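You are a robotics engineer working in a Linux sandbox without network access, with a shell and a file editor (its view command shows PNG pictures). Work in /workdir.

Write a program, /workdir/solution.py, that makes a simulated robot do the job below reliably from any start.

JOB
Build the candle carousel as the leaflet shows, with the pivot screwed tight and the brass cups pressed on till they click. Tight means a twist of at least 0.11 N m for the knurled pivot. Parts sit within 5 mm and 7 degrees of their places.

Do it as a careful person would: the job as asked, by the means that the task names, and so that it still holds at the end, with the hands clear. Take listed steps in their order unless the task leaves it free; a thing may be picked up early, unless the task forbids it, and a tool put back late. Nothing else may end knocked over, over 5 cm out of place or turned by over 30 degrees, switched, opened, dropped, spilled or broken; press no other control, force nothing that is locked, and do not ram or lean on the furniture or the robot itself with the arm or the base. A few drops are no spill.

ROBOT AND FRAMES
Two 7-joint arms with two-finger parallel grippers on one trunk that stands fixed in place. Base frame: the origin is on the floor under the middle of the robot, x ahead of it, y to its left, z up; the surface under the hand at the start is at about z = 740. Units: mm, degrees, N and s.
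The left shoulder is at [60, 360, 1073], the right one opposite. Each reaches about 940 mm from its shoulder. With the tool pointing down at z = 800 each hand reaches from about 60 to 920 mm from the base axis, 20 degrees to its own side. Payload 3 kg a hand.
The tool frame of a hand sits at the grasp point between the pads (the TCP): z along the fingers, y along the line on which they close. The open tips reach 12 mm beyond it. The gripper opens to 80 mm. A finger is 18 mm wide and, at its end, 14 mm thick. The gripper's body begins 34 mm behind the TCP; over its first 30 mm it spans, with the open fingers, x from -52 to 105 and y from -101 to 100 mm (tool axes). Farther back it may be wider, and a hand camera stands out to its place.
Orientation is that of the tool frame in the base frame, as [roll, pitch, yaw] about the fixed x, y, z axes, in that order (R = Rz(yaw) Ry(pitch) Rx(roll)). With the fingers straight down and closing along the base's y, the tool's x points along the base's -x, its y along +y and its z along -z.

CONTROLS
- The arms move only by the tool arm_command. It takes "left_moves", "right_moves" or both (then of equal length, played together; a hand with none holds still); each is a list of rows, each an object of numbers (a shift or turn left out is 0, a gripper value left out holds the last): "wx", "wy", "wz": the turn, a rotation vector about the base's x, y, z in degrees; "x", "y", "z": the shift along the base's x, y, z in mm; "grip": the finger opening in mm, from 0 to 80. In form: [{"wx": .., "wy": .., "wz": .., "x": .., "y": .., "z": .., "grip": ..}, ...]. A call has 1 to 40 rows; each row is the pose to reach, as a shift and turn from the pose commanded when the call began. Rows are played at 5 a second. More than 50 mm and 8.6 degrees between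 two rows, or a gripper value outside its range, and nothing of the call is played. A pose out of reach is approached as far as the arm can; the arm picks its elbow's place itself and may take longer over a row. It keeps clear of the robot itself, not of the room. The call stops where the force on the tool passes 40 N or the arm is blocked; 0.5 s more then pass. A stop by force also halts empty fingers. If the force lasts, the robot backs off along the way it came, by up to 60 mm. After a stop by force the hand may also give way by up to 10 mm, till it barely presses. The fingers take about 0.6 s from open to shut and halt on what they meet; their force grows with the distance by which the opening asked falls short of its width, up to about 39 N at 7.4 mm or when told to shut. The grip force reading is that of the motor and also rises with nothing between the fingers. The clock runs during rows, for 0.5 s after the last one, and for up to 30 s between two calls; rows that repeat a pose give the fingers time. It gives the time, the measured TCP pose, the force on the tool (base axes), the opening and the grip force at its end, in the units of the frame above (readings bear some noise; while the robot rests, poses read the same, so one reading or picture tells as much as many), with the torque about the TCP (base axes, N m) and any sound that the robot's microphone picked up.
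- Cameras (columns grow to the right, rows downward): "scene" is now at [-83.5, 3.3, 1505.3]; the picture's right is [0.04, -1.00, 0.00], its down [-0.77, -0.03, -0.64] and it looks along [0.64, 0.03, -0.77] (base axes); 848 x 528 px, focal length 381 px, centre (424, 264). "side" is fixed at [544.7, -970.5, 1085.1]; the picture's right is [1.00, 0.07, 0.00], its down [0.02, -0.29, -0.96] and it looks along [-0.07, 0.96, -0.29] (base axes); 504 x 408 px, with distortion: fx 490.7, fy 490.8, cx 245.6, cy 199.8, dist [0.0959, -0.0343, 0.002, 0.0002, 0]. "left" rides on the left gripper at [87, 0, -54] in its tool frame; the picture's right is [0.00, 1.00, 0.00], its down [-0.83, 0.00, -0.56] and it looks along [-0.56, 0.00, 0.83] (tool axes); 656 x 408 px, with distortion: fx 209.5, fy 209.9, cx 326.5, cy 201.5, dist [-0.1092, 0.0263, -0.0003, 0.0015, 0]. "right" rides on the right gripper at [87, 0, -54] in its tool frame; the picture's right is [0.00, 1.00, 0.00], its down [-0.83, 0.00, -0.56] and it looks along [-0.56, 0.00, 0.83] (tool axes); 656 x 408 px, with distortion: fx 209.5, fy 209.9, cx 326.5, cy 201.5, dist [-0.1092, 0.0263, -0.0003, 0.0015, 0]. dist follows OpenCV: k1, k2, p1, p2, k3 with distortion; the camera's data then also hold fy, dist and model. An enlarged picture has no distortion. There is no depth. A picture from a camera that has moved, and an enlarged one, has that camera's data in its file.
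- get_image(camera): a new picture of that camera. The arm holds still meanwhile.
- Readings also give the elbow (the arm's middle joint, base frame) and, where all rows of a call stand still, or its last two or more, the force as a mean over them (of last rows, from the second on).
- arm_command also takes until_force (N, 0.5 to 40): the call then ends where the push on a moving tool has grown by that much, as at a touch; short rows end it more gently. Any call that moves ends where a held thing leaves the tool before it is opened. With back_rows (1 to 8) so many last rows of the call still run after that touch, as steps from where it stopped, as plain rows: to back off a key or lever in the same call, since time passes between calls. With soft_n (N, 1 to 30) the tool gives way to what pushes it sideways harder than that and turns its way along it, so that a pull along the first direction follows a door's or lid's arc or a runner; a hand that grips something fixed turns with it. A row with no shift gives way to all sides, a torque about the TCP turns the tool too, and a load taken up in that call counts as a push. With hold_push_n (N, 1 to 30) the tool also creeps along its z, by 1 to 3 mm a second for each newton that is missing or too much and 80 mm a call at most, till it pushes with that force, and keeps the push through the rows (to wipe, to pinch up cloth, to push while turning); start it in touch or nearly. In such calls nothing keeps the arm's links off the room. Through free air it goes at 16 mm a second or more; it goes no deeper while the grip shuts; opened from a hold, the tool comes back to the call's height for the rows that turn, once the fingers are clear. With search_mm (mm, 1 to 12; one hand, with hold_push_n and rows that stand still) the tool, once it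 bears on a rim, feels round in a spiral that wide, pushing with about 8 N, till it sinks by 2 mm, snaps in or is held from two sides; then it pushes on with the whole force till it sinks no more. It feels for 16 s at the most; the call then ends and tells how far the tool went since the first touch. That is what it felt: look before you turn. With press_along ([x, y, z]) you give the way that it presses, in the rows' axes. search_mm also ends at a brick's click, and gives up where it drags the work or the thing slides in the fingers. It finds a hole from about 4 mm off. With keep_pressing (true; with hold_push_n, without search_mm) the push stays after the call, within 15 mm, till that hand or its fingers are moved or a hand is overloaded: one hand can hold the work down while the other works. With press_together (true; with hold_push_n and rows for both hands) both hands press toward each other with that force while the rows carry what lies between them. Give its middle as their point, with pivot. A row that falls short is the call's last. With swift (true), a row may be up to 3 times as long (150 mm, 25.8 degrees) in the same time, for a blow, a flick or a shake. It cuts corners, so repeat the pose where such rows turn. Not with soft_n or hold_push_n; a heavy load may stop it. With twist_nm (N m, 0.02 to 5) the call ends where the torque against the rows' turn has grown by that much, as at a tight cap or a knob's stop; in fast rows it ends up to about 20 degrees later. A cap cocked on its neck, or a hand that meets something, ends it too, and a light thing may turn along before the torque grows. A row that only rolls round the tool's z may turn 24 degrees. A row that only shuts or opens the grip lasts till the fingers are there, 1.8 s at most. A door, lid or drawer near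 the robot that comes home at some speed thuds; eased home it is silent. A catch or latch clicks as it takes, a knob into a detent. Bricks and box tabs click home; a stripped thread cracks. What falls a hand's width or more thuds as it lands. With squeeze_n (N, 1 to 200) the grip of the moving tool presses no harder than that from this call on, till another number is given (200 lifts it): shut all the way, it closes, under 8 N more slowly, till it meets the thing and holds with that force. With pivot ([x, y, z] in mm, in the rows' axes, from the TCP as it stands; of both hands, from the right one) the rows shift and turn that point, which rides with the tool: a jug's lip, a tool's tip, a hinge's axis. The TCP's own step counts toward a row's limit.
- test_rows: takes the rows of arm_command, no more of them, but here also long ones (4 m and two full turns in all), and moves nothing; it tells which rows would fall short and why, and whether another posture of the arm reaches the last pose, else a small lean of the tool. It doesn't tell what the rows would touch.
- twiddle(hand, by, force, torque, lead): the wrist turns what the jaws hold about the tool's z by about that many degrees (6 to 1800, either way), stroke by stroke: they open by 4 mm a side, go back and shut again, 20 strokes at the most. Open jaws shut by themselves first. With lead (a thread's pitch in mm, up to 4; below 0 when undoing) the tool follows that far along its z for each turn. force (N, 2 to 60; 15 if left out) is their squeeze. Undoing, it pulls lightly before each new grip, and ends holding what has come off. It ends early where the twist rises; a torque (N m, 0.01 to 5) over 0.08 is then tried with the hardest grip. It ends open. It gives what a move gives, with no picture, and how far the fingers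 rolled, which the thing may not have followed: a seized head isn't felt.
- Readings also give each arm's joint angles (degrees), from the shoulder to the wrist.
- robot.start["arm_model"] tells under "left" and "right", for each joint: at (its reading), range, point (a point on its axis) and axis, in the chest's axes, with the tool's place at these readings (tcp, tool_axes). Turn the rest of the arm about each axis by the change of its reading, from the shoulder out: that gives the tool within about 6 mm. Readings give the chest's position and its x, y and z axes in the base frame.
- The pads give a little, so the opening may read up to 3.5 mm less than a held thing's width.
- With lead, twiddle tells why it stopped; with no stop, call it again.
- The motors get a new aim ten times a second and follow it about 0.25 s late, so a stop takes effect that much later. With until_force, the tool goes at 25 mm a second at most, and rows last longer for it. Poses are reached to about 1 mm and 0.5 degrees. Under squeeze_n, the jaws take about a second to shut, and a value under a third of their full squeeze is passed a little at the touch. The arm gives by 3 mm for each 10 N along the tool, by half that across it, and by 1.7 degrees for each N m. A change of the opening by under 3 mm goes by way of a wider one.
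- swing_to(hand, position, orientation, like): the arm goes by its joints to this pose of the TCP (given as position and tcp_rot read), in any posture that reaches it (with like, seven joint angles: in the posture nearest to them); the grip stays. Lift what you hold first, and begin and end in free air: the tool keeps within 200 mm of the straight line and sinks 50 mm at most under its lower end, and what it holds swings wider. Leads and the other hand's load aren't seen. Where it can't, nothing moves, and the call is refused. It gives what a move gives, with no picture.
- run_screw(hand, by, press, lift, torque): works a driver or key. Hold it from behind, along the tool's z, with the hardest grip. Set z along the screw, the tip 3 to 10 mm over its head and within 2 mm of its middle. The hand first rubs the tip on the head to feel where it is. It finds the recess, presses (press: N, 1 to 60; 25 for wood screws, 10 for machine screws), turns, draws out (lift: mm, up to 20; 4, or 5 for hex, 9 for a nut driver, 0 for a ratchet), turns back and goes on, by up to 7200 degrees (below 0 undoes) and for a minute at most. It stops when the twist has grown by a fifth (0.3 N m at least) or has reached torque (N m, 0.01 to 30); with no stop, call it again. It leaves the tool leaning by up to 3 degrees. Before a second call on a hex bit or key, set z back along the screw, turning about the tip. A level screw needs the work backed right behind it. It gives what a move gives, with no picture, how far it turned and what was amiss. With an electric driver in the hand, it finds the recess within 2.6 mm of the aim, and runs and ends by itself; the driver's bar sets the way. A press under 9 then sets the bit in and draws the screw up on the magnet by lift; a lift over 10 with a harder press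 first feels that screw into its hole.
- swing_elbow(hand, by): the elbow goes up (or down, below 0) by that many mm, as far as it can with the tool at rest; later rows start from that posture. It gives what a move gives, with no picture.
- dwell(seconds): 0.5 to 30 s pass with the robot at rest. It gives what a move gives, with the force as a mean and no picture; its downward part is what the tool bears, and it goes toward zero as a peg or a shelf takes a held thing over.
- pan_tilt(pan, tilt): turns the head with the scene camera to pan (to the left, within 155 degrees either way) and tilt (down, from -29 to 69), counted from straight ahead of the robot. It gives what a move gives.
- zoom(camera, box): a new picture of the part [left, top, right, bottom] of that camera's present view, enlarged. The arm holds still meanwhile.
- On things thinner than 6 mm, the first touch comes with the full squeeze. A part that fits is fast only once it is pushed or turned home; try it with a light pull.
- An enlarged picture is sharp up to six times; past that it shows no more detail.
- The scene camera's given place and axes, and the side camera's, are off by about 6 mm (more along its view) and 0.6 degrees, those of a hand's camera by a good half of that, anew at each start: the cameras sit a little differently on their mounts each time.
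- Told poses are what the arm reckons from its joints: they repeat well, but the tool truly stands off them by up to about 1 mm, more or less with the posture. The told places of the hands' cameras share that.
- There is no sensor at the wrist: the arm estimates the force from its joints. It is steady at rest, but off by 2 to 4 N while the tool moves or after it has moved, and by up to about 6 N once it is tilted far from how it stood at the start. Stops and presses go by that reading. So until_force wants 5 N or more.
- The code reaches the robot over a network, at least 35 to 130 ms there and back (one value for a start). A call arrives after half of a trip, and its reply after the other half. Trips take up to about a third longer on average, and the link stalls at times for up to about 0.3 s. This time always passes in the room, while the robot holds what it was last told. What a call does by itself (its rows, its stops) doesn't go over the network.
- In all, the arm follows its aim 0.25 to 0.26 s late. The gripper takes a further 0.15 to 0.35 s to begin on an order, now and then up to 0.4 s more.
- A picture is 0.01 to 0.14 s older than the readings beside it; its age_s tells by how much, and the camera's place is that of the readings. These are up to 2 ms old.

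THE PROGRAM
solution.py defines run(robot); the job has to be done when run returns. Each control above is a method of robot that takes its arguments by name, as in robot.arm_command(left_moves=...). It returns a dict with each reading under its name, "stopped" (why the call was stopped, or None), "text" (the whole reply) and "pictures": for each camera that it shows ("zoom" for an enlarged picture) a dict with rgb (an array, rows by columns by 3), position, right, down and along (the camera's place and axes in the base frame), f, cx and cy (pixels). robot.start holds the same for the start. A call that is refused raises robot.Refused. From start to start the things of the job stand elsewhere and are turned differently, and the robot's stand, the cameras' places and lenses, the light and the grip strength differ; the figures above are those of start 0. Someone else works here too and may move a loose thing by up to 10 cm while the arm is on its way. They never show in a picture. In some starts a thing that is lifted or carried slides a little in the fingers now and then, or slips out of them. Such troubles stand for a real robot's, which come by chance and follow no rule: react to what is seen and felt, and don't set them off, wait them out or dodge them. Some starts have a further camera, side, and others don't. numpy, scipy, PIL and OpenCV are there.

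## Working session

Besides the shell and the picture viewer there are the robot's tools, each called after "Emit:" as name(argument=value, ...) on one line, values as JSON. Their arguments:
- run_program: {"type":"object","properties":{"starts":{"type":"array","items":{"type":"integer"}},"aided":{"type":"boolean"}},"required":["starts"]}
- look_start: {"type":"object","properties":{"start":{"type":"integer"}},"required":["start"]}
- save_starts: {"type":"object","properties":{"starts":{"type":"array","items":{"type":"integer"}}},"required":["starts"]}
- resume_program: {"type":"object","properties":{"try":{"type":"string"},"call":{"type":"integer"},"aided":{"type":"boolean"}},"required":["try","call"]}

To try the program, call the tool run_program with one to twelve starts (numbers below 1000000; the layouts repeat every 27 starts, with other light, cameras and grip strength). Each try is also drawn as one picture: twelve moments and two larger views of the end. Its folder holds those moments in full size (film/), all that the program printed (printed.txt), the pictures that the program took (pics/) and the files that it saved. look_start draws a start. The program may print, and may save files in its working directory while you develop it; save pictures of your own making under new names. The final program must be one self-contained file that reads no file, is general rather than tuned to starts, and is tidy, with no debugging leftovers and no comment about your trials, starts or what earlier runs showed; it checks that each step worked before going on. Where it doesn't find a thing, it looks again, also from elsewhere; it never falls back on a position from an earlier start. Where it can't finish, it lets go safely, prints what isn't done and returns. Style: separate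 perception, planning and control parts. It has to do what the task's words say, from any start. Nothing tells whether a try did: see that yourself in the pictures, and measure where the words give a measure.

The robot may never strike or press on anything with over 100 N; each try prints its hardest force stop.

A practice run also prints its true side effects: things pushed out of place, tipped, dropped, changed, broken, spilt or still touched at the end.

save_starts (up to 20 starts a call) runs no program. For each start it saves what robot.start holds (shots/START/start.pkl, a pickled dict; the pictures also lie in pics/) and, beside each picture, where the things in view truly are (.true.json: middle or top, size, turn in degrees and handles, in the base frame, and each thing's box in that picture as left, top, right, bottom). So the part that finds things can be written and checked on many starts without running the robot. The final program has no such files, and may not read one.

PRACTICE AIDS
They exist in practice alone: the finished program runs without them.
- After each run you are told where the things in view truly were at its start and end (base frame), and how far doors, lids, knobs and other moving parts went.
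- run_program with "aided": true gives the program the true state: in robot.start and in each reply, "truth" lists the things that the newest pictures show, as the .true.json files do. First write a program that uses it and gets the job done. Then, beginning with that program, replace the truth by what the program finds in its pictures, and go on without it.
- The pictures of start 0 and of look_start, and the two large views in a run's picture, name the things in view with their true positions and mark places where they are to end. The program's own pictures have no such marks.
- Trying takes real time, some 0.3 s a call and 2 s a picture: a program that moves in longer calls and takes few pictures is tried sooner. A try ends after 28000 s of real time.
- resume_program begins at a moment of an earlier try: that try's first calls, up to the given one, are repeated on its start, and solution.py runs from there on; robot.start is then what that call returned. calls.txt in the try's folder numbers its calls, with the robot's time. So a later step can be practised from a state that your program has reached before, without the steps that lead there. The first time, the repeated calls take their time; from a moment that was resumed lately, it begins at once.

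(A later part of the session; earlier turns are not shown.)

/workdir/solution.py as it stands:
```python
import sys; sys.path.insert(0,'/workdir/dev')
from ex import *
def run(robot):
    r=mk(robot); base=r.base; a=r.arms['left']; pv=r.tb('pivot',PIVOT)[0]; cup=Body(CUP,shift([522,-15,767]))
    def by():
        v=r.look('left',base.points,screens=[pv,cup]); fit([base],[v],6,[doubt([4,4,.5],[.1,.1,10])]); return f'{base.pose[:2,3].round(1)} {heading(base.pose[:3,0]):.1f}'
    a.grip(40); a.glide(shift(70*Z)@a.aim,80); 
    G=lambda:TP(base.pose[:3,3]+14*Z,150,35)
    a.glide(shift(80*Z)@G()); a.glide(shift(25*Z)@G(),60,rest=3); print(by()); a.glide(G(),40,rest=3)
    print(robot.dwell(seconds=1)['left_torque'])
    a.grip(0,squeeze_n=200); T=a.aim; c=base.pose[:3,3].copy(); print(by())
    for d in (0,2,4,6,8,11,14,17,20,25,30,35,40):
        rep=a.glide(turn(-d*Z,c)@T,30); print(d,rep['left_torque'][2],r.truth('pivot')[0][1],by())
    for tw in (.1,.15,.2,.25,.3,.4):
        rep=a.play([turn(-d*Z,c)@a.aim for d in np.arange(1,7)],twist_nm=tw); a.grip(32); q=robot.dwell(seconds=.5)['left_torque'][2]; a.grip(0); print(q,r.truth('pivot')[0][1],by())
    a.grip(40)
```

```bash
cd /workdir; cat solution.py; ls dev dev/src; wc -l dev/src/*.py; cat dev/src/a_geom.py dev/src/b_kit.py
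```

```text
import sys; sys.path.insert(0,'/workdir/dev')
import dbg
def run(robot): dbg.go(robot,only_prepare=True)
dev:
__pycache__
build.py
cal.pkl
dbg.py
dv.py
ex.py
m.py
rect.py
sol.py
src
src_v0
t1.py
t2.py
t3.py
t4.py
t5.py
t6.py
t7.py
t8.py
xlib.py

dev/src:
a_geom.py
b_kit.py
c_vision.py
d_scene.py
e_kin.py
f_plan.py
g_ctrl.py
h_eyes.py
i_job.py
  215 dev/src/a_geom.py
  146 dev/src/b_kit.py
  273 dev/src/c_vision.py
  252 dev/src/d_scene.py
   67 dev/src/e_kin.py
  258 dev/src/f_plan.py
  126 dev/src/g_ctrl.py
  178 dev/src/h_eyes.py
  387 dev/src/i_job.py
 1902 total
"""Builds the candle carousel with two arms.

Parts of this file: geometry, the kit's shapes, perception, planning, control and the job.
Lengths are in mm and angles in degrees; a pose is a 4 x 4 matrix in the base frame.
"""
import contextlib
import copy
import functools
import itertools
from dataclasses import dataclass

import cv2
import numpy as np
from scipy.spatial import ConvexHull
from scipy.spatial.transform import Rotation

# ======================================================================================
# Geometry
# ======================================================================================

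X, Y, Z = np.eye(3)
norm = np.linalg.norm


def unit(v):
    return np.asarray(v, float) / max(norm(v), 1e-12)


def frame(rotation=np.eye(3), origin=(0, 0, 0)):
    pose = np.eye(4)
    pose[:3, :3] = rotation
    pose[:3, 3] = origin
    return pose


def shift(offset):
    return frame(origin=offset)


def turn(vector, about=(0, 0, 0)):
    """The turn by a rotation vector about a point."""
    rotation = cv2.Rodrigues(np.radians(np.asarray(vector, float)))[0]
    return frame(rotation, np.asarray(about) - rotation @ np.asarray(about))


def turn_of(pose):
    """The rotation vector of a pose."""
    r = pose[:3, :3]
    axis = np.array([r[2, 1] - r[1, 2], r[0, 2] - r[2, 0], r[1, 0] - r[0, 1]]) / 2
    cosine = (np.trace(r) - 1) / 2
    if cosine < -0.99:
        return Rotation.from_matrix(r).as_rotvec(degrees=True)
    return unit(axis) * np.degrees(np.arctan2(norm(axis), cosine))


def inverse(pose):
    return frame(pose[:3, :3].T, -pose[:3, :3].T @ pose[:3, 3])


def moved(pose, points):
    return np.asarray(points, float) @ pose[:3, :3].T + pose[:3, 3]


def angle_between(a, b):
    return float(np.degrees(np.arccos(np.clip(unit(a) @ unit(b), -1, 1))))


def swing(a, b):
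    """The shortest rotation vector that takes direction a to direction b."""
    axis = np.cross(unit(a), unit(b))
    if norm(axis) < 1e-9:
        axis = np.cross(a, X if abs(unit(a)[0]) < 0.9 else Y)
    return unit(axis) * angle_between(a, b)


def heading(v):
    return float(np.degrees(np.arctan2(v[1], v[0])))


def wrap(angle, period=360):
    return (angle + period / 2) % period - period / 2


def gap(a, b):
    """The distance and the angle between two poses."""
    return norm(a[:3, 3] - b[:3, 3]), norm(turn_of(b @ inverse(a)))


def blend(a, b, share):
    rotation = turn(share * turn_of(b @ inverse(a)))[:3, :3] @ a[:3, :3]
    return frame(rotation, a[:3, 3] + share * (b[:3, 3] - a[:3, 3]))


def steps(a, b, mm, degrees):
    """Evenly spaced poses after a, up to and with b."""
    distance, angle = gap(a, b)
    count = int(max(1, np.ceil(distance / mm), np.ceil(angle / degrees)))
    return [blend(a, b, (i + 1) / count) for i in range(count)]


def ring(radius, z, count=32, centre=(0, 0), first=0.0):
    a = np.radians(first + np.arange(count) * 360 / count)
    return np.c_[centre[0] + radius * np.cos(a), centre[1] + radius * np.sin(a), np.full(count, z)]


class Solid:
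    """A convex piece of one material."""

    def __init__(self, points, stuff=None):
        hull = ConvexHull(np.asarray(points, float))
        self.points, self.triangles, self.stuff = hull.points, hull.points[hull.simplices], stuff
        self.planes, face = np.unique(hull.equations.round(5) + 0.0, axis=0, return_inverse=True)
        face = face.ravel()
        self.edges = np.array([(corners[k - 1], corners[k - 2], face[i], face[others[k]])
                               for i, (corners, others) in enumerate(zip(hull.simplices, hull.neighbors))
                               for k in range(3) if face[i] < face[others[k]]])
        self.centre = self.points.mean(0)
        self.radius = norm(self.points - self.centre, axis=1).max()

    def outline(self, eye):
        """Both ends of each edge that bounds the piece as seen from eye."""
        facing = self.planes[:, :3] @ eye + self.planes[:, 3] > 0
        edges = self.edges[facing[self.edges[:, 2]] != facing[self.edges[:, 3]]]
        return self.points[edges[:, 0]], self.points[edges[:, 1]]

    def entry(self, eye, rays):
        """For each ray from eye, the multiple of it at which it enters the piece (inf: never)."""
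        result = np.full(len(rays), np.inf)
        offset = self.centre - eye
        near = offset @ offset - (rays @ offset) ** 2 / (rays * rays).sum(1) < self.radius ** 2
        if near.any():
            slope = rays[near] @ self.planes[:, :3].T + 1e-12
            at = -(self.planes[:, :3] @ eye + self.planes[:, 3]) / slope
            enter = np.where(slope < 0, at, 0).max(1)
            leave = np.where(slope > 0, at, np.inf).min(1)
            result[near] = np.where(enter < leave, enter, np.inf)
        return result

    def distance(self, points):
        """A lower bound of each point's distance from the piece, below zero inside it."""
        return (points @ self.planes[:, :3].T + self.planes[:, 3]).max(1)

    def cloud(self, spacing):
        """Points spread over the surface."""
        count = int(min(4 * self.radius / spacing, 60)) + 1
        shares = np.array([(i, j, count - i - j) for i in range(count + 1) for j in range(count + 1 - i)]) / count
        points = np.vstack([self.points, *(shares @ self.triangles)])
        return points[np.unique(np.round(points / spacing) @ [1e6, 1e3, 1], return_index=True)[1]]


def box(xs, ys, zs, stuff=None):
    return Solid(list(itertools.product(xs, ys, zs)), stuff)


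def lathe(profile, stuff=None, centre=(0, 0), sides=32):
    """A turned piece from (radius, z) pairs."""
    grow = 1 + (np.pi / sides) ** 2 / 3
    return Solid(np.vstack([ring(r * grow, z, sides, centre) for r, z in profile]), stuff)


@dataclass(eq=False)
class Mark:
    """A closed line on a flat face: the rim of a hole in `stuff`, or of a patch of it."""
    points: np.ndarray
    normal: np.ndarray
    stuff: str
    hole: bool = True


class Shape:
    """A rigid thing made of convex pieces."""

    def __init__(self, name, solids, marks=()):
        self.name, self.solids, self.marks = name, solids, marks
        self.points = np.vstack([s.points for s in solids])
        self.centre = (self.points.min(0) + self.points.max(0)) / 2
        self.radius = norm(self.points - self.centre, axis=1).max()
        self.half = self.points.max(0) - self.centre

    def cloud(self):
        return np.vstack([solid.cloud(6) for solid in self.solids])


@dataclass(eq=False)
class Body:
    """A shape at a pose."""
    shape: Shape
    pose: np.ndarray

    @property
    def centre(self):
        return moved(self.pose, self.shape.centre)

    @property
    def points(self):
        return moved(self.pose, self.shape.points)

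    def entry(self, eye, rays):
        back = inverse(self.pose)
        eye, rays = moved(back, eye), rays @ back[:3, :3].T
        offset = self.shape.centre - eye
        if not (offset @ offset - (rays @ offset) ** 2 / (rays * rays).sum(1) < self.shape.radius ** 2).any():
            return np.full(len(rays), np.inf)
        return np.min([solid.entry(eye, rays) for solid in self.shape.solids], axis=0)

    def clearance(self, points, margins, enough):
        """The least distance from the points, less their margins; never more than `enough`."""
        points = moved(inverse(self.pose), points)
        beyond = abs(points - self.shape.centre) - self.shape.half
        near = np.maximum(np.maximum(beyond[:, 0], beyond[:, 1]), beyond[:, 2]) - margins < enough
        if not near.any():
            return enough
        points, margins = points[near], margins[near]
        return min(enough, *((solid.distance(points) - margins).min() for solid in self.shape.solids))
# ======================================================================================
# Shapes of the kit, its tray and the robot. A part's z points up when it is built in,
# and its origin is the point that comes to rest on its seat.
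# ======================================================================================

TABLE_LEVEL, BASE_HEIGHT, TRAY_HEIGHT = 740.0, 18.0, 9.0
PEGS = ring(83, 0, 4, first=45)
FIGURE_HOLES = ring(35, 9, 3)
VANE_HOLES = ring(19, 16, 6, first=30)
RACK_HOLES = np.array([(-165 + 52 * i, 305.3, 3.6) for i in range(6)], float)
STANDS = np.array([(75, -190 - 70 * i, -2) for i in range(3)], float)
DOWN = frame(np.diag([-1.0, 1, -1]))
PAD_MIDDLE = 3.25
ROUND = 15


def grasp(point, yaw=0, pitch=0, depth=PAD_MIDDLE):
    """The tool's pose that has `point` between the pads; a positive pitch lifts the camera's side."""
    return shift(point) @ turn(yaw * Z) @ turn(pitch * Y) @ DOWN @ shift(-depth * Z)


@dataclass(eq=False)
class Kind(Shape):
    """A part of the kit."""
    name: str
    solids: list
    marks: list
    colour: str     # the material by which it is spotted
    rests: list     # (roll, pitch) in which it may lie, the likelier ones first
    repeat: int     # it is the same again after this turn about its z
    width: float    # between the pads
    grasps: list    # (the tool's pose in the part's frame, how much less that grasp is liked)
    depth: float    # how far it sinks into its seat or onto it


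def vane_blade():
    outline = [(34.2, 6), (86.1, 21.95), (95, 16.95), (98, 0)]
    plate = [(x, side * y, z) for x, y in outline for side in (1, -1) for z in (-0.85, 0.85)]
    return Solid(moved(shift(VANE_AXIS) @ turn(28 * X), plate), "pink")


def hub_marks(z, normal):
    squares = [ring(8.1 / np.sqrt(2), z, 4, hole[:2], heading(hole) + 45) for hole in VANE_HOLES]
    return [Mark(points, normal, "walnut") for points in squares + [ring(5.1, z, 24)]]


def top_grasps(height, yaws=(0,)):
    """Grasps across the axis. A pitched pad's corner reaches lower, so it holds a little higher up."""
    return [(grasp((height + min(abs(pitch), 30) / 18) * Z, yaw, pitch), abs(pitch) / 50)
            for yaw in yaws for pitch in PITCHES]


BASE = Shape("base", [lathe([(108.5, -BASE_HEIGHT), (109.9, -16.5), (109.9, -3), (106.9, 0)], "walnut", sides=96),
                      lathe([(3, 0), (3, 10.5), (1.9, 11.6)], "steel", sides=16)]
             + [lathe([(2.9, 0), (2.9, 4.2), (1.6, 5.5)], "brass", peg[:2], 16) for peg in PEGS])
TRAY = Shape("tray", [box((-195, 125), (-430, 430), (-BASE_HEIGHT - TRAY_HEIGHT, -BASE_HEIGHT), "pine")])
TABLE = Shape("table", [box((-240, 570), (-650, 650), (-90, -BASE_HEIGHT - TRAY_HEIGHT))])
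WALL = Shape("wall", [box((-900, 900), (650, 900), (-500, 1200))])
RACK = Shape("rack", [box((-180, 110), (293.5, 341), (-BASE_HEIGHT, 3.6), "white")],
             [Mark(ring(5, hole[2], 4, hole[:2], 45), Z, "white") for hole in RACK_HOLES])
STAND = Shape("stand", [lathe([(13, -16), (13, -0.7), (12.3, 0)], "white")], [Mark(ring(3.55, 0, 16), Z, "white")])
LEAFLET = Shape("leaflet", [Solid([(x + back, y, z) for x, z in ((0, 0), (140, 262))
                                   for y in (-210, 210) for back in (0, 3)], "white"),
                            Solid([(x, y, z) for x, z in ((4, 0), (144, 262), (200, 0)) for y in (-150, 150)])])

PITCHES = 0, 12, -12, 24, -24, 36, -33, 48, 60
VANE_AXIS = 4.25 * Z

CUP = Kind(
    "cup", [lathe([(12, 0), (12, 7.2)], "brass", sides=24), lathe([(20.95, 7.1), (23.2, 17.4), (22.6, 18)], "brass")],
    [Mark(ring(21.2, 17.8, 40), Z, "brass")],
    colour="brass", rests=[(0, 0), (17, 0), (35, 0), (180, 0), (78, 0)], repeat=ROUND,
    width=46.4, grasps=top_grasps(16), depth=5.5)
PIVOT = Kind(
    "pivot", [lathe([(12, 0), (12.9, 2), (12.9, 14), (12, 16)], "brass", sides=24),
              lathe([(3, 16), (3, 71), (0.5, 78)], "steel", sides=16)], [],
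    colour="brass", rests=[(0, 0), (90, 0), (101, 0), (62, 0), (20, 0)], repeat=ROUND,
    width=6, grasps=[(grasp(48.5 * Z), 0)] + [(grasp(height * Z, 0, pitch, depth), 0.3 + abs(pitch) / 50 + depth / 20)
                                              for height in (50, 32) for pitch in PITCHES[1:] for depth in (3, 7)],
    depth=11.6)
TEALIGHT = Kind(
    "tealight", [lathe([(18, 0), (18.9, 1), (18.9, 15.7)], "tin")],
    [Mark(ring(18.7, 15.8, 32), Z, "pink", hole=False), Mark(ring(17.6, 0, 32), -Z, "pink", hole=False)],
    colour="pink", rests=[(0, 0), (14, 0), (28, 0), (90, 0)], repeat=ROUND,
    width=37.8, grasps=top_grasps(18), depth=7)
TURNTABLE = Kind(
    "turntable", [lathe([(49.3, 0), (50, 0.7), (50, 8.2), (49.3, 9)], "pine", sides=64),
                  lathe([(7.9, 9), (7.9, 124)], "pine", sides=24),
                  lathe([(7.9, 123.6), (10.9, 127.5), (10.9, 128)], "pine", sides=24),
                  lathe([(3.95, 128), (3.95, 146.8), (2.7, 148)], "pine", sides=16)],
    [Mark(ring(3.4, 8.1, 16, hole[:2]), Z, "pine") for hole in FIGURE_HOLES],
    colour="pine", rests=[(0, 0), (108, 0)], repeat=120,
    width=8, grasps=top_grasps(140, range(0, 120, 20)), depth=62)
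CACTUS = Kind(
    "cactus", [lathe([(2, -8), (3, -7), (3, 0)], "pine", sides=16),
               lathe([(7.35, 0), (9.45, 12.2)], "clay", sides=24),
               lathe([(6.9, 12), (8.25, 18), (8.25, 36.7), (6.3, 42), (1, 43.5)], "green", sides=20)], [],
    colour="green", rests=[(0, 0), (92, 0), (15, 0), (72, 0), (108, 0), (50, 0)], repeat=ROUND,
    width=16.5, grasps=[(grasp(30 * Z, 0, pitch, depth), abs(pitch + 38) / 80 + depth / 20)
                        for pitch in (-33, -39, -46, -53, -60, -20, 0, 30, 58) for depth in (3, 7)],
    depth=8)
HUB = Kind(
    "hub", [lathe([(27.2, 0), (28, 0.8), (28, 15.2), (27.2, 16)], "walnut", sides=48)],
    hub_marks(16, Z) + hub_marks(0, -Z),
    colour="walnut", rests=[(0, 0), (14, 0), (30, 0), (90, 0)], repeat=60,
    width=56, grasps=top_grasps(12.5, range(0, 60, 15)), depth=20)
VANE = Kind(
    "vane", [box((-2.8, 2.8), (-2.8, 2.8), (-14, 0), "pink"),
             box((-4.8, 36.8), (-3.9, 3.9), (0, 8.5), "pink"), vane_blade()], [],
    colour="pink", rests=[(-31, 9), (0, 4), (-55, 0), (-88, -9), (150, 2), (95, -9)], repeat=360,
    width=7.8, grasps=[(turn(roll * X, VANE_AXIS) @ grasp((x, 0, z), yaw, pitch),
                        abs(pitch) / 50 + (22 - x) / 30 + (z - 8) ** 2 / 12 + abs(roll) / 30)
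                       for roll in (0, 90, -90) for x, z in ((22, 8), (22, 9.75), (22, 11.5), (13, 9.75))
                       for yaw in (0, 180) for pitch in PITCHES],
    depth=14)
KNOB_GRASPS = [(grasp(14 * Z, 0, pitch), abs(pitch - 32) / 30) for pitch in (32, 40)]
KINDS = TURNTABLE, HUB, CUP, PIVOT, CACTUS, TEALIGHT, VANE


def finger(side, opening):
    """One finger's pad, tip, slant and root, in the tool frame."""
    def piece(stuff, *levels):
        return Solid([(sign * half, side * (opening / 2 + y), z)
                      for z, half, *ys in levels for y in ys for sign in (1, -1)], stuff)
    tip = (-5.5, 8.7), (8.6, 8.7), (10.7, 7.5), (12, 5)
    return [piece("rubber", *[(*level, 0.05, 9.2) for level in tip]),
            piece("grey", *[(*level, 9.2, 14.4) for level in tip]),
            piece("grey", (-5.5, 8.7, 7.65, 15.65), (-22.5, 10.35, 17.55, 25.3)),
            piece("grey", (-22.5, 10.35, 17.55, 25.3), (-42, 10.35, 17.55, 25.3)),
            piece(None, (-19.5, 10.5, 14.5, 20.5), (-31, 10.5, 8, 20.5), (-42, 10.5, 8, 20.5))]


HAND_BODY = [
    Solid([(sx * x, sy * y, z) for z, x, y in ((-35, 17, 96), (-42, 21, 102), (-75, 27, 103), (-122, 32, 103))
           for sx in (1, -1) for sy in (1, -1)]),
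    box((-52, -27), (-17, 17), (-82, -47)),
    Solid([(x, y, z + dz) for x, z in ((20, -97), (94, -65)) for y in (-6, 6) for dz in (-8, 8)]),
    Solid(moved(shift((94.3, 0, -64.8)) @ turn(-34 * Y), list(itertools.product((-13, 13), repeat=3)))),
    Solid(moved(turn(-55 * Z), list(itertools.product((30, 92), (-22, 22), (-142, -107))))),
    lathe([(45, -107), (45, -260)], sides=12)]
LIMB = Shape("limb", [lathe([(40, -65), (72, -25), (72, 125), (40, 165)], sides=10)])


@functools.lru_cache(maxsize=64)
def hand_shape(opening):
    return Shape("hand", finger(1, opening) + finger(-1, opening) + HAND_BODY)
```

```bash
cd /workdir; cat dev/src/c_vision.py dev/src/d_scene.py
```

```text
# ======================================================================================
# Perception: pictures, and fitting shapes to their edges
# ======================================================================================

ANY = (-9, 9)
COLOURS = {  # ranges of log(red / green), log(green / blue) and log(brightness)
    "pink": ((0.24, 1.0), (-0.5, -0.06), (3.2, 9)),
    "brass": ((0.0, 0.95), (0.72, 9), (2.8, 9)),
    "walnut": ((0.2, 0.85), (0.12, 0.8), (2.8, 9)),
    "pine": ((0.08, 0.62), (0.2, 0.95), (3.3, 9)),
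    "clay": ((0.4, 1.4), (0.15, 1.1), (2.8, 9)),
    "green": ((-2, -0.3), (0.3, 1.5), ANY),
    "mint": ((-0.42, -0.07), (0.0, 0.27), (3.6, 9)),
    "mat": ((-0.14, 0.1), (-0.25, 0.0), (3.4, 9)),
    "white": ((-0.08, 0.12), (-0.08, 0.1), (4.3, 9)),
    "steel": ((-0.25, 0.25), (-0.2, 0.25), ANY),
    "grey": ((-0.15, 0.2), (-0.15, 0.12), (4.0, 9)),
    "tin": (ANY, ANY, ANY),
    "rubber": ((-0.25, 0.25), (-0.25, 0.25), (-9, 4.2)),
}


def likeness(rgb, stuff):
    """From 0 to 1: how well colours agree with a material."""
    logs = np.log(rgb + np.float32(6))
    values = logs[..., 0] - logs[..., 1], logs[..., 1] - logs[..., 2], logs.max(-1)
    inside = np.min([np.minimum(v - low, high - v) for v, (low, high) in zip(values, COLOURS[stuff])], axis=0)
    return np.clip(0.5 + inside / 0.08, 0, 1)


@dataclass(eq=False)
class Standpoint:
    """A camera's pose (x right, y down, z along) and how far off it may be (mm, degrees)."""
    pose: np.ndarray
    slack: tuple = (0.01, 0.001)


class View:
    """A picture without distortion; `screens` are the bodies that may hide things in it."""

    def __init__(self, picture, standpoint, balance=(1, 1, 1), screens=()):
        self.rgb = cv2.GaussianBlur(picture["rgb"].astype(np.float32) * np.float32(balance), (0, 0), 0.6)
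        self.f, self.middle = picture["f"], np.array([picture["cx"], picture["cy"]]) - 0.5
        self.size = np.array(self.rgb.shape[1::-1])
        self.standpoint, self.screens = standpoint, list(screens)

    @property
    def eye(self):
        return self.standpoint.pose[:3, 3]

    def local(self, points):
        return (points - self.eye) @ self.standpoint.pose[:3, :3]

    def pixels(self, points):
        q = self.local(points)
        return q[..., :2] / np.maximum(q[..., 2:], 1) * self.f + self.middle

    def rays(self, pixels):
        flat = (np.asarray(pixels, float) - self.middle) / self.f
        return np.concatenate([flat, np.ones_like(flat[..., :1])], -1) @ self.standpoint.pose[:3, :3].T

    def on_level(self, pixels, z):
        rays = self.rays(pixels)
        return self.eye + rays * (z - self.eye[2]) / np.minimum(rays[..., 2:], -1e-3)

    def scale(self, point):
        """Pixels for each mm at a point."""
        return self.f / max(self.local(point)[2], 20)

    def contains(self, pixels, margin=0):
        return ((pixels >= margin) & (pixels <= self.size - 1 - margin)).all(-1)

    def colours(self, pixels):
        grid = np.float32(pixels).reshape(len(pixels), -1, 2)
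        found = cv2.remap(self.rgb, grid, None, cv2.INTER_LINEAR, borderMode=cv2.BORDER_REPLICATE)
        return found.reshape(*np.shape(pixels)[:-1], 3)

    def shrunk(self, factor):
        small = copy.copy(self)
        small.rgb = cv2.resize(self.rgb, None, fx=factor, fy=factor, interpolation=cv2.INTER_AREA)
        small.f, small.middle = self.f * factor, (self.middle + 0.5) * factor - 0.5
        small.size = np.array(small.rgb.shape[1::-1])
        return small

    def hiding(self, body, others):
        """The screens and other bodies that may stand between the camera and the body."""
        bodies = [body] + [other for other in (*self.screens, *others) if other is not body]
        offsets = np.array([other.centre for other in bodies]) - self.eye
        ranges, radii = norm(offsets, axis=1), np.array([other.shape.radius + 5 for other in bodies])
        cones = np.where(radii < ranges, np.arcsin(np.minimum(radii / ranges, 1)), np.pi)
        apart = np.arccos(np.clip(offsets @ offsets[0] / ranges / ranges[0], -1, 1))
        near = (apart < cones + cones[0]) & (ranges - radii < ranges[0] + radii[0])
        return list(itertools.compress(bodies[1:], near[1:]))

    def polygons(self, body, stuff=None):
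        """The body's pieces in the picture: all of them, or those of one material."""
        eye = moved(inverse(body.pose), self.eye)
        pieces = [solid.points for solid in body.shape.solids if stuff in (None, solid.stuff)]
        pieces += [mark.points for mark in body.shape.marks
                   if mark.stuff == stuff and not mark.hole and (eye - mark.points[0]) @ mark.normal > 0]
        polygons = []
        for piece in pieces:
            q = self.local(moved(body.pose, piece))
            ahead, behind = q[q[:, 2] >= 10, None], q[None, q[:, 2] < 10]
            if len(ahead):
                cuts = ahead + (behind - ahead) * (10 - ahead[..., 2:]) / (behind - ahead)[..., 2:]
                q = np.vstack([ahead[:, 0], cuts.reshape(-1, 3)])
                polygons.append(cv2.convexHull(np.float32(q[:, :2] / q[:, 2:] * self.f + self.middle))[:, 0])
        return polygons

    def depth(self, bodies, pixels):
        rays = self.rays(pixels)
        return np.min([np.full(len(rays), np.inf)] + [body.entry(self.eye, rays) for body in bodies], axis=0)


@dataclass(eq=False)
class Edges:
    """Points on a body's visible edges, with the picture's direction out of its material."""
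    points: np.ndarray
    pixels: np.ndarray
    normals: np.ndarray
    stuffs: np.ndarray
    spacing: float                # the length of edge that each point stands for
    offsets: np.ndarray = None    # how far along the normal the picture shows the edge
    weights: np.ndarray = None    # and how clearly


def expected_edges(body, view, screens, most=260):
    """Where the body's outline and marks should show."""
    eye = moved(inverse(body.pose), view.eye)
    lines = [(*solid.outline(eye), solid.centre, solid.stuff, 1, True) for solid in body.shape.solids if solid.stuff]
    lines += [(mark.points, np.roll(mark.points, 1, 0), mark.points.mean(0), mark.stuff, -1 if mark.hole else 1, False)
              for mark in body.shape.marks if unit(eye - mark.points[0]) @ mark.normal > 0.25]
    line = np.repeat(np.arange(len(lines)), [len(entry[0]) for entry in lines])
    starts, ends, centres, stuffs, signs, outlines = zip(*lines)
    starts, ends = moved(body.pose, np.vstack(starts)), moved(body.pose, np.vstack(ends))
    along = view.pixels(ends) - view.pixels(starts)
    lengths = np.minimum(norm(along, axis=1), 3000) + 1e-9
    run = np.cumsum(lengths)
    spacing = max(2.0, run[-1] / 1500)
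    marks = np.arange(1, run[-1], spacing)
    edge = np.searchsorted(run, marks)
    points = ends[edge] + (starts[edge] - ends[edge]) * ((run[edge] - marks) / lengths[edge])[:, None]
    pixels = view.pixels(points)
    keep = np.flatnonzero(view.contains(pixels, 4) & (view.local(points)[:, 2] > 10))
    spacing *= max(1, len(keep) / most) / view.scale(body.centre)
    keep = keep[np.linspace(0, len(keep) - 1, min(most, len(keep))).astype(int)]
    points, pixels, edge = points[keep], pixels[keep], edge[keep]
    line = line[edge]
    normals = along[edge][:, ::-1] * [1, -1] / (norm(along[edge], axis=1, keepdims=True) + 1e-9)
    outward = pixels - view.pixels(moved(body.pose, np.array(centres)))[line]
    normals *= (np.sign((normals * outward).sum(1)) * np.array(signs)[line])[:, None]
    depth = view.local(points)[:, 2]
    own = view.depth([body], pixels + 2.5 * normals)
    seen = np.where(np.array(outlines)[line], own > depth + 2, own > depth - 4)
    both_sides = view.depth(screens, np.vstack([pixels + 3 * normals, pixels - 3 * normals]))
    seen &= both_sides.reshape(2, -1).min(0) > depth - 1
    return Edges(points[seen], pixels[seen], normals[seen], np.array(stuffs)[line][seen], spacing)


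def measure_edges(edges, view, reach):
    """Looks up to `reach` pixels to each side for the step from the material to what is behind it."""
    stride = max(1.0, reach / 20)
    count = int(np.ceil(reach / stride)) + 4
    at = np.arange(-count, count + 1) * stride
    line = edges.pixels[:, None] + at[:, None] * edges.normals[:, None]
    across = edges.normals[:, None, ::-1] * [1, -1]
    profile = (view.colours(line) + view.colours(line + across) + view.colours(line - across)) / 3
    step = (profile[:, 4:-2] + profile[:, 5:-1] / 2 - profile[:, 2:-4] - profile[:, 1:-5] / 2) / 4
    strength = norm(step, axis=2) + 1.5 * norm(step - step.mean(2, keepdims=True), axis=2)
    like = np.zeros(profile.shape[:2])
    for stuff in set(edges.stuffs):
        like[edges.stuffs == stuff] = likeness(profile[edges.stuffs == stuff], stuff)
    inner, outer = np.maximum(like[:, :-8], like[:, 2:-6]), np.minimum(like[:, 8:], like[:, 7:-1])
    inner = np.maximum(inner, 0.4 * (edges.stuffs == "brass")[:, None])   # its rim mirrors what is around
    before, peak, after = strength[:, :-2], strength[:, 1:-1], strength[:, 2:]
    clear = (peak >= before) * (peak >= after) * peak ** 2 / (peak ** 2 + 30) * (0.15 + 0.85 * inner) * (1 - 0.65 * outer)
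    best = (clear * peak ** 0.25 * np.exp(-0.5 * (at[4:-4] / reach) ** 2)).argmax(1)
    row = np.arange(len(best))
    before, peak, after = before[row, best], peak[row, best], after[row, best]
    fine = np.clip((after - before) / (2 * (2 * peak - before - after) + 1e-6), -0.5, 0.5)
    edges.offsets, edges.weights = at[4:-4][best] + stride * fine, clear[row, best]
    return edges


def doubt(mm, degrees, axes=np.eye(3)):
    """The weight of a pose that is known to so many mm and degrees along the given axes."""
    rotate = np.kron(np.eye(2), axes)
    spread = np.r_[np.broadcast_to(mm, 3), np.broadcast_to(degrees, 3)]
    return rotate @ np.diag(1.0 / spread ** 2) @ rotate.T


def fit(bodies, views, reach, priors, others=()):
    """Moves the bodies, and the standpoints within their slack, till the edges match the pictures.

    The poses must be right to about `reach` mm; `priors` tell how well each is known.
    """
    standpoints = list({id(view.standpoint): view.standpoint for view in views}.values())
    movers = [*bodies, *standpoints]
    priors = [*priors, *(doubt(*s.slack) for s in standpoints)]
    prior = np.zeros((6 * len(movers),) * 2)
    for i, block in enumerate(priors):
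        prior[6 * i:6 * i + 6, 6 * i:6 * i + 6] = block
    first = [mover.pose for mover in movers]
    sights = [(view, i, body, view.hiding(body, [*bodies, *others])) for view in views for i, body in enumerate(bodies)]
    for mm in [reach * 0.6 ** i for i in range(12) if reach * 0.6 ** i > 0.55] + [0.5, 0.4]:
        slopes, offsets, weights, widths = [], [], [], []
        for view, i, body, screens in sights:
            edges = expected_edges(body, view, screens)
            if len(edges.points) < 8:
                continue
            scale = view.scale(edges.points.mean(0))
            measure_edges(edges, view, max(2.5, mm * scale))
            q = view.local(edges.points)
            pull = np.c_[edges.normals, -(edges.normals * q[:, :2]).sum(1) / q[:, 2]] * view.f / q[:, 2:]
            pull = pull @ view.standpoint.pose[:3, :3].T
            slope = np.zeros((len(q), len(prior)))
            for k, sign in ((i, 1), (movers.index(view.standpoint), -1)):
                lever = np.radians(np.cross(edges.points - movers[k].pose[:3, 3], pull))
                slope[:, 6 * k:6 * k + 6] = sign * np.c_[pull, lever]
            noise = np.hypot(0.35, 0.1 * scale)
            slopes.append(slope)
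            offsets.append(edges.offsets)
            weights.append(edges.weights / noise ** 2 * min(0.3, 30 / len(q)))
            widths.append(np.full(len(q), max(1.5 * noise, 0.3 * mm * scale)))
        if not slopes:
            break
        slope, offset, weight, width = map(np.concatenate, (slopes, offsets, weights, widths))
        strayed = np.concatenate([np.r_[m.pose[:3, 3] - p[:3, 3], turn_of(m.pose @ inverse(p))]
                                  for m, p in zip(movers, first)])
        damping = np.diag(np.tile([1, 1, 1, 0.2, 0.2, 0.2], len(movers))) * 0.3 / max(mm, 1) ** 0.5
        change = np.zeros(len(prior))
        for widen in (3, 1.5, 1, 1):
            trust = weight / (1 + ((offset - slope @ change) / (1.5 * widen * width)) ** 2) ** 2
            information = (slope.T * trust) @ slope + prior
            change = np.linalg.solve(information + damping, slope.T @ (trust * offset) - prior @ strayed)
        for mover, delta in zip(movers, change.reshape(-1, 6)):
            mover.pose = shift(delta[:3]) @ turn(delta[3:], mover.pose[:3, 3]) @ mover.pose


def agreement(body, views, others=(), mm=0.5):
    """The share of the body's expected edges that the pictures show, and their expected length."""
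    found = expected = 0.0
    for view in views:
        edges = expected_edges(body, view, view.hiding(body, others))
        if len(edges.points) >= 8:
            limit = max(1.0, mm * view.scale(body.centre))
            measure_edges(edges, view, 2.5 * limit)
            found += edges.spacing * (np.clip(edges.weights / 0.25, 0, 1) ** 2 * (abs(edges.offsets) < limit)).sum()
            expected += edges.spacing * len(edges.points)
    return found / max(expected, 1), expected


def painted(polygons, size, corner=(0, 0), grow=0):
    """A mask of the polygons, grown by so many pixels."""
    mask = np.zeros((size[1], size[0]), np.uint8)
    for polygon in polygons:
        cv2.fillConvexPoly(mask, np.int32(np.round((polygon - corner) * 4)), 1, shift=2)
    return (cv2.dilate(mask, disc(grow)) if grow else mask) > 0


def disc(radius):
    return cv2.getStructuringElement(cv2.MORPH_ELLIPSE, (2 * int(round(radius)) + 1,) * 2)


def told_pose(picture):
    u, _, vt = np.linalg.svd(np.c_[picture["right"], picture["down"], picture["along"]])
    return frame(u @ vt, picture["position"])


def tool_pose(reading, side):
    rotation = Rotation.from_euler("xyz", reading[side + "_tcp_rot"], degrees=True).as_matrix()
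    return frame(rotation, reading[side + "_position"])
# ======================================================================================
# Perception: what is known about the table, and finding things on it
# ======================================================================================

class Seat(Body):
    """The place of one part of the carousel. It rides on its holder."""

    def __init__(self, shape, holder, place):
        self.shape, self.holder, self.place = shape, holder, place
        self.offset, self.filled = place, holder is None

    @property
    def pose(self):
        return self.holder.pose @ self.offset if self.holder else self.offset

    @pose.setter
    def pose(self, pose):
        self.offset = inverse(self.holder.pose) @ pose if self.holder else pose


def leaflet_seats(base):
    """The carousel as the leaflet shows it, in the order of its steps."""
    cups = [Seat(CUP, base, shift(peg)) for peg in PEGS]
    tealights = [Seat(TEALIGHT, cup, shift(11 * Z)) for cup in cups]
    turntable = Seat(TURNTABLE, base, shift(16 * Z))
    cacti = [Seat(CACTUS, turntable, shift(hole)) for hole in FIGURE_HOLES]
    hub = Seat(HUB, turntable, shift(128 * Z))
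    vanes = [Seat(VANE, hub, shift(hole) @ turn(heading(hole) * Z)) for hole in VANE_HOLES]
    return [*cups, Seat(PIVOT, base, np.eye(4)), *tealights, turntable, *cacti, hub, *vanes]


class Scene:
    """The table with the tray, the carousel as far as it is built, and the loose parts."""

    def __init__(self, origin):
        self.base = Seat(BASE, None, origin)
        self.seats = leaflet_seats(self.base)
        self.loose = []
        self.lay_out(origin)

    def lay_out(self, origin):
        """Places the tray and its fittings, given where the base stands on it at first."""
        self.origin = origin
        self.table, self.tray, self.wall = (Body(shape, origin) for shape in (TABLE, TRAY, WALL))
        self.holders = [Body(RACK, origin)] + [Body(STAND, origin @ shift(place)) for place in STANDS]
        self.homes = [Body(VANE, origin @ shift(hole + 3.5 * Z) @ turn(90 * Z) @ turn(5 * Y)) for hole in RACK_HOLES]
        self.homes += [Body(CACTUS, origin @ shift(place)) for place in STANDS]
        self.leaflet = Body(LEAFLET, origin @ shift((150, 0, -BASE_HEIGHT - TRAY_HEIGHT)))

    def seats_of(self, kind):
        return [seat for seat in self.seats if seat.shape is kind]

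    def loose_of(self, kind):
        return [part for part in self.loose if part.shape is kind]

    def missing(self, kind):
        """How many parts of a kind are neither built in nor found."""
        return sum(not seat.filled for seat in self.seats_of(kind)) - len(self.loose_of(kind))

    def parts(self):
        return [seat for seat in self.seats if seat.filled] + self.loose

    def things(self):
        return [self.base, self.leaflet, *self.holders, *self.parts()]

    def obstacles(self, but=()):
        return [body for body in (self.table, self.tray, self.wall, *self.things()) if body not in but]

    def level(self, points):
        """The height of the table, the tray or the base under each point."""
        eye = points[0] + 1e5 * Z
        share = np.min([body.entry(eye, points - eye) for body in (self.tray, self.base)], axis=0)
        return np.maximum(eye[2] + share * (points[:, 2] - eye[2]), self.origin[2, 3] - BASE_HEIGHT - TRAY_HEIGHT)

    def height(self, body):
        """How far a body floats over what is under it."""
        points = body.points
        return (points[:, 2] - self.level(points)).min()


def spot_base(view):
    """The base's rough pose: a walnut disc, turned like the tray around it."""
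    level = TABLE_LEVEL + TRAY_HEIGHT + BASE_HEIGHT
    grid = np.stack(np.meshgrid(np.arange(200, 1100, 4.0), np.arange(-500, 500, 4.0), level - 9), -1)[:, :, 0]
    radius = 4 * np.hypot(*np.mgrid[-36:37, -36:37])
    inside, around = radius < 112, (radius > 114) & (radius < 140)
    score = cv2.filter2D(likeness(view.colours(view.pixels(grid)), "walnut"), -1,
                         inside / inside.sum() - around / around.sum())
    centre = grid.reshape(-1, 3)[score.argmax()] + 9 * Z
    mat = np.array([(x, y, -BASE_HEIGHT) for x in (-185, 115) for y in np.arange(-420, 421, 5.0)])
    balance = colour_balance(view, centre)
    yaws = np.arange(-44, 45.0)
    score = np.array([likeness(balance * view.colours(view.pixels(centre + moved(turn(yaw * Z), mat))), "mat").mean()
                      for yaw in yaws])
    return shift(centre) @ turn(yaws[score > score.max() - 0.03].mean() * Z)


def colour_balance(view, centre):
    """The gains that give the mat around the base its own colour."""
    pixels = view.pixels(centre + np.vstack([ring(radius, -BASE_HEIGHT, 60) for radius in (125, 140, 160)]))
    logs = np.log(view.colours(pixels[view.contains(pixels)]) + 6)
    cast = np.median(logs - logs[:, 1:2], axis=0) - (-0.03, 0, 0.05)
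    return np.float32(np.exp(-np.clip(cast, -0.15, 0.15)))


def spot_leaflet(view, origin):
    """The leaflet's rough pose: a white border that stands against the green table top."""
    up = unit((140, 0, 262))
    border = [(y * Y, -up) for y in range(-200, 201, 25)]
    border += [(side * 210 * Y + rise * up, side * Y) for side in (1, -1) for rise in range(15, 130, 16)]
    points = np.array([[point + step * outward for point, outward in border] for step in (-5, 9)])
    mint = cv2.GaussianBlur(likeness(view.rgb, "mint"), (0, 0), 1.5)
    places = np.array(list(itertools.product(range(110, 360, 5), range(-360, 361, 8), [-BASE_HEIGHT - TRAY_HEIGHT])))
    best = []
    for yaw in range(-36, 37, 2):
        pixels = view.pixels(moved(origin, places[:, None, None] + moved(turn(yaw * Z), points)))
        pixels = np.clip(pixels.round().astype(int), 0, view.size - 1)
        inside, outside = mint[pixels[..., 1], pixels[..., 0]].transpose(1, 0, 2)
        score = (outside - 1.5 * inside).mean(1)
        best.append((score.max(), origin @ shift(places[score.argmax()]) @ turn(yaw * Z)))
    return max(best, key=lambda entry: entry[0])[1]


def match_holes(body, views, others):
    """Turns a hub or a turntable about its axis till its holes are where the pictures show them."""
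    poses = [body.pose @ turn(yaw * Z) for yaw in wrap(np.arange(0, body.shape.repeat, 3.0), body.shape.repeat)]
    others = [other for other in others if other is not body]
    body.pose = max(poses, key=lambda pose: agreement(Body(body.shape, pose), views, others, 1.0)[0])


class Finder:
    """Explains the coloured blobs of one picture, within a radius of a point, by loose parts."""
    BLOBS = {"pine": (6, 1500), "walnut": (3, 600), "brass": (2.5, 120), "green": (2, 100), "pink": (1.5, 200)}

    def __init__(self, scene, view, centre, radius):
        self.scene, self.view, self.centre, self.radius = scene, view, centre, radius
        self.small = view.shrunk(min(1.0, 1.1 / view.scale(centre)))
        self.scale = self.small.scale(centre)
        self.likes = {colour: likeness(self.small.rgb, colour) for colour in self.BLOBS}

    def covers(self, body):
        return norm((body.centre - self.centre)[:2]) < self.radius and self.view.contains(self.view.pixels(body.points)).all()

    def mask(self, bodies, stuff=None, grow=0.0):
        polygons = [polygon for body in bodies for polygon in self.small.polygons(body, stuff)]
        return painted(polygons, self.small.size, grow=grow * self.scale)

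    def unexplained(self, colour):
        scene = self.scene
        known = [scene.leaflet, *scene.parts(), *self.view.screens] + [scene.base] * (colour in ("pine", "walnut"))
        return self.mask([scene.table]) & ~self.mask(known, grow=2)

    def run(self):
        """Checks the known parts, forgets those that are gone and adds new ones."""
        scene = self.scene
        for part in filter(self.covers, list(scene.loose)):
            pixels = self.view.pixels(moved(part.pose, part.shape.cloud))
            hidden = self.view.depth(self.view.hiding(part, scene.things()), pixels) < self.view.local(part.centre)[2] - 20
            if hidden.mean() < 0.4:
                scene.loose.remove(part)
                seen = self.refined(Body(part.shape, part.pose), settle=False)
                if self.evidence(seen, 0.7) > 0:
                    part.pose = seen.pose
                    scene.loose.append(part)
        region = self.mask([Body(Shape("region", [lathe([(self.radius, 0), (self.radius, 25)])]), shift(self.centre))])
        for colour, (thickness, area) in self.BLOBS.items():
            untried = np.ones_like(region)
            for _ in range(12):
                free = self.unexplained(colour)
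                blobs = np.uint8((self.likes[colour] > 0.5) & free & untried)
                blobs = cv2.morphologyEx(cv2.morphologyEx(blobs, cv2.MORPH_CLOSE, disc(1)), cv2.MORPH_OPEN,
                                         disc(thickness * self.scale))
                count, labels = cv2.connectedComponents(blobs)
                sizes = np.bincount(labels[region], minlength=count)[1:]
                if count < 2 or sizes.max() < area * self.scale ** 2:
                    break
                blob = labels == sizes.argmax() + 1
                part = self.explain(blob, colour, free)
                if part:
                    scene.loose.append(part)
                else:
                    untried &= ~blob

    def explain(self, blob, colour, free):
        """The part that best accounts for a blob, or None."""
        best, most = None, 0
        for kind in (kind for kind in KINDS if kind.colour == colour):
            homes = [home for home in self.scene.homes if home.shape is kind and blob[self.mask([home], colour)].sum() > 20]
            tries = [(self.refined(Body(kind, home.pose), settle=False), 1.1) for home in homes]
            tries += [(self.refined(guess), likely) for guess, likely in self.guesses(kind, blob, free)]
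            for body, likely in tries:
                evidence = likely * self.evidence(body, 0.5) if self.covers(body) else 0
                if evidence > most:
                    best, most = body, evidence
        return best

    def guesses(self, kind, blob, free):
        """Poses in which a part's coloured patch best covers the blob, each with how likely it is."""
        small = self.small
        left, top, width, height = cv2.boundingRect(np.uint8(blob))
        middle = np.argwhere(blob).mean(0)[::-1]
        spot = small.on_level(middle, self.centre[2] + 10)
        half = int(kind.radius * small.scale(spot) * 1.5) + 8
        votes = np.pad(np.float32((2 * self.likes[kind.colour] - 1) * free), half)
        votes = votes[top:top + height + 2 * half, left:left + width + 2 * half]
        found = []
        for rank, (roll, pitch) in enumerate(kind.rests):
            lying = turn(pitch * Y) @ turn(roll * X) @ shift(-kind.centre)
            level = self.scene.level(spot[None])[0] - moved(lying, kind.points)[:, 2].min()
            matches = []
            for yaw in range(0, 360, 15) if roll % 180 or kind is VANE else [0]:
                body = Body(kind, shift(small.on_level(middle, level)) @ turn(yaw * Z) @ lying)
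                polygons = small.polygons(body, kind.colour)
                if not polygons:
                    continue
                corners = np.vstack(polygons)
                corner = np.floor(corners.min(0)) - 5
                size = np.minimum(np.ptp(corners, axis=0).astype(int) + 12, 2 * half)
                inside = painted(polygons, size, corner)
                template = np.float32(2 * inside) - painted(polygons, size, corner, 4)
                skip = half - size // 2 - np.minimum(size // 4, half - size // 2)
                window = votes[skip[1]:len(votes) - skip[1], skip[0]:votes.shape[1] - skip[0]]
                _, score, _, at = cv2.minMaxLoc(cv2.matchTemplate(window, template, cv2.TM_CCORR))
                place = small.on_level(middle + at + skip + (left, top) - half - corner, level)
                matches.append((score / abs(template).sum(), Body(kind, shift(place - body.centre) @ body.pose), rank))
            found += sorted(matches, key=lambda match: -match[0])[:6 if kind is PIVOT else 2 + 2 * (kind is CACTUS)]
        least = max(0.2, max(match[0] for match in found) - 0.15)
        return [(body, 1 - 0.03 * rank) for score, body, rank in found if score > least]

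    def refined(self, body, settle=True):
        """Fits a guess to the edges. One picture tells little about its range, so it is set on the ground."""
        views, others = [self.view], self.scene.things()
        fit([body], views, 5, [doubt((8, 8, 2), 10)], others)
        if settle:
            ray = unit(body.centre - self.view.eye)
            body.pose = shift(ray / max(-ray[2], 0.4) * np.clip(self.scene.height(body), -10, 10)) @ body.pose
            if body.shape in (HUB, TURNTABLE):
                match_holes(body, views, others)
            fit([body], views, 1.5, [doubt((8, 8, 2), 10)], others)
        return body

    def evidence(self, body, least):
        """How much of the picture speaks for a body; nothing if under `least` of its edges show."""
        colour = body.shape.colour
        share, length = agreement(body, [self.view], self.scene.things())
        if share < least:
            return 0
        whole = self.mask([body], colour)
        patch = whole & self.unexplained(colour)
        if patch.sum() < 0.4 * whole.sum() + 1 or self.likes[colour][patch].mean() < 0.5:
            return 0
        return (share - 0.4) * np.sqrt(length) * self.likes[colour][patch].mean()
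```

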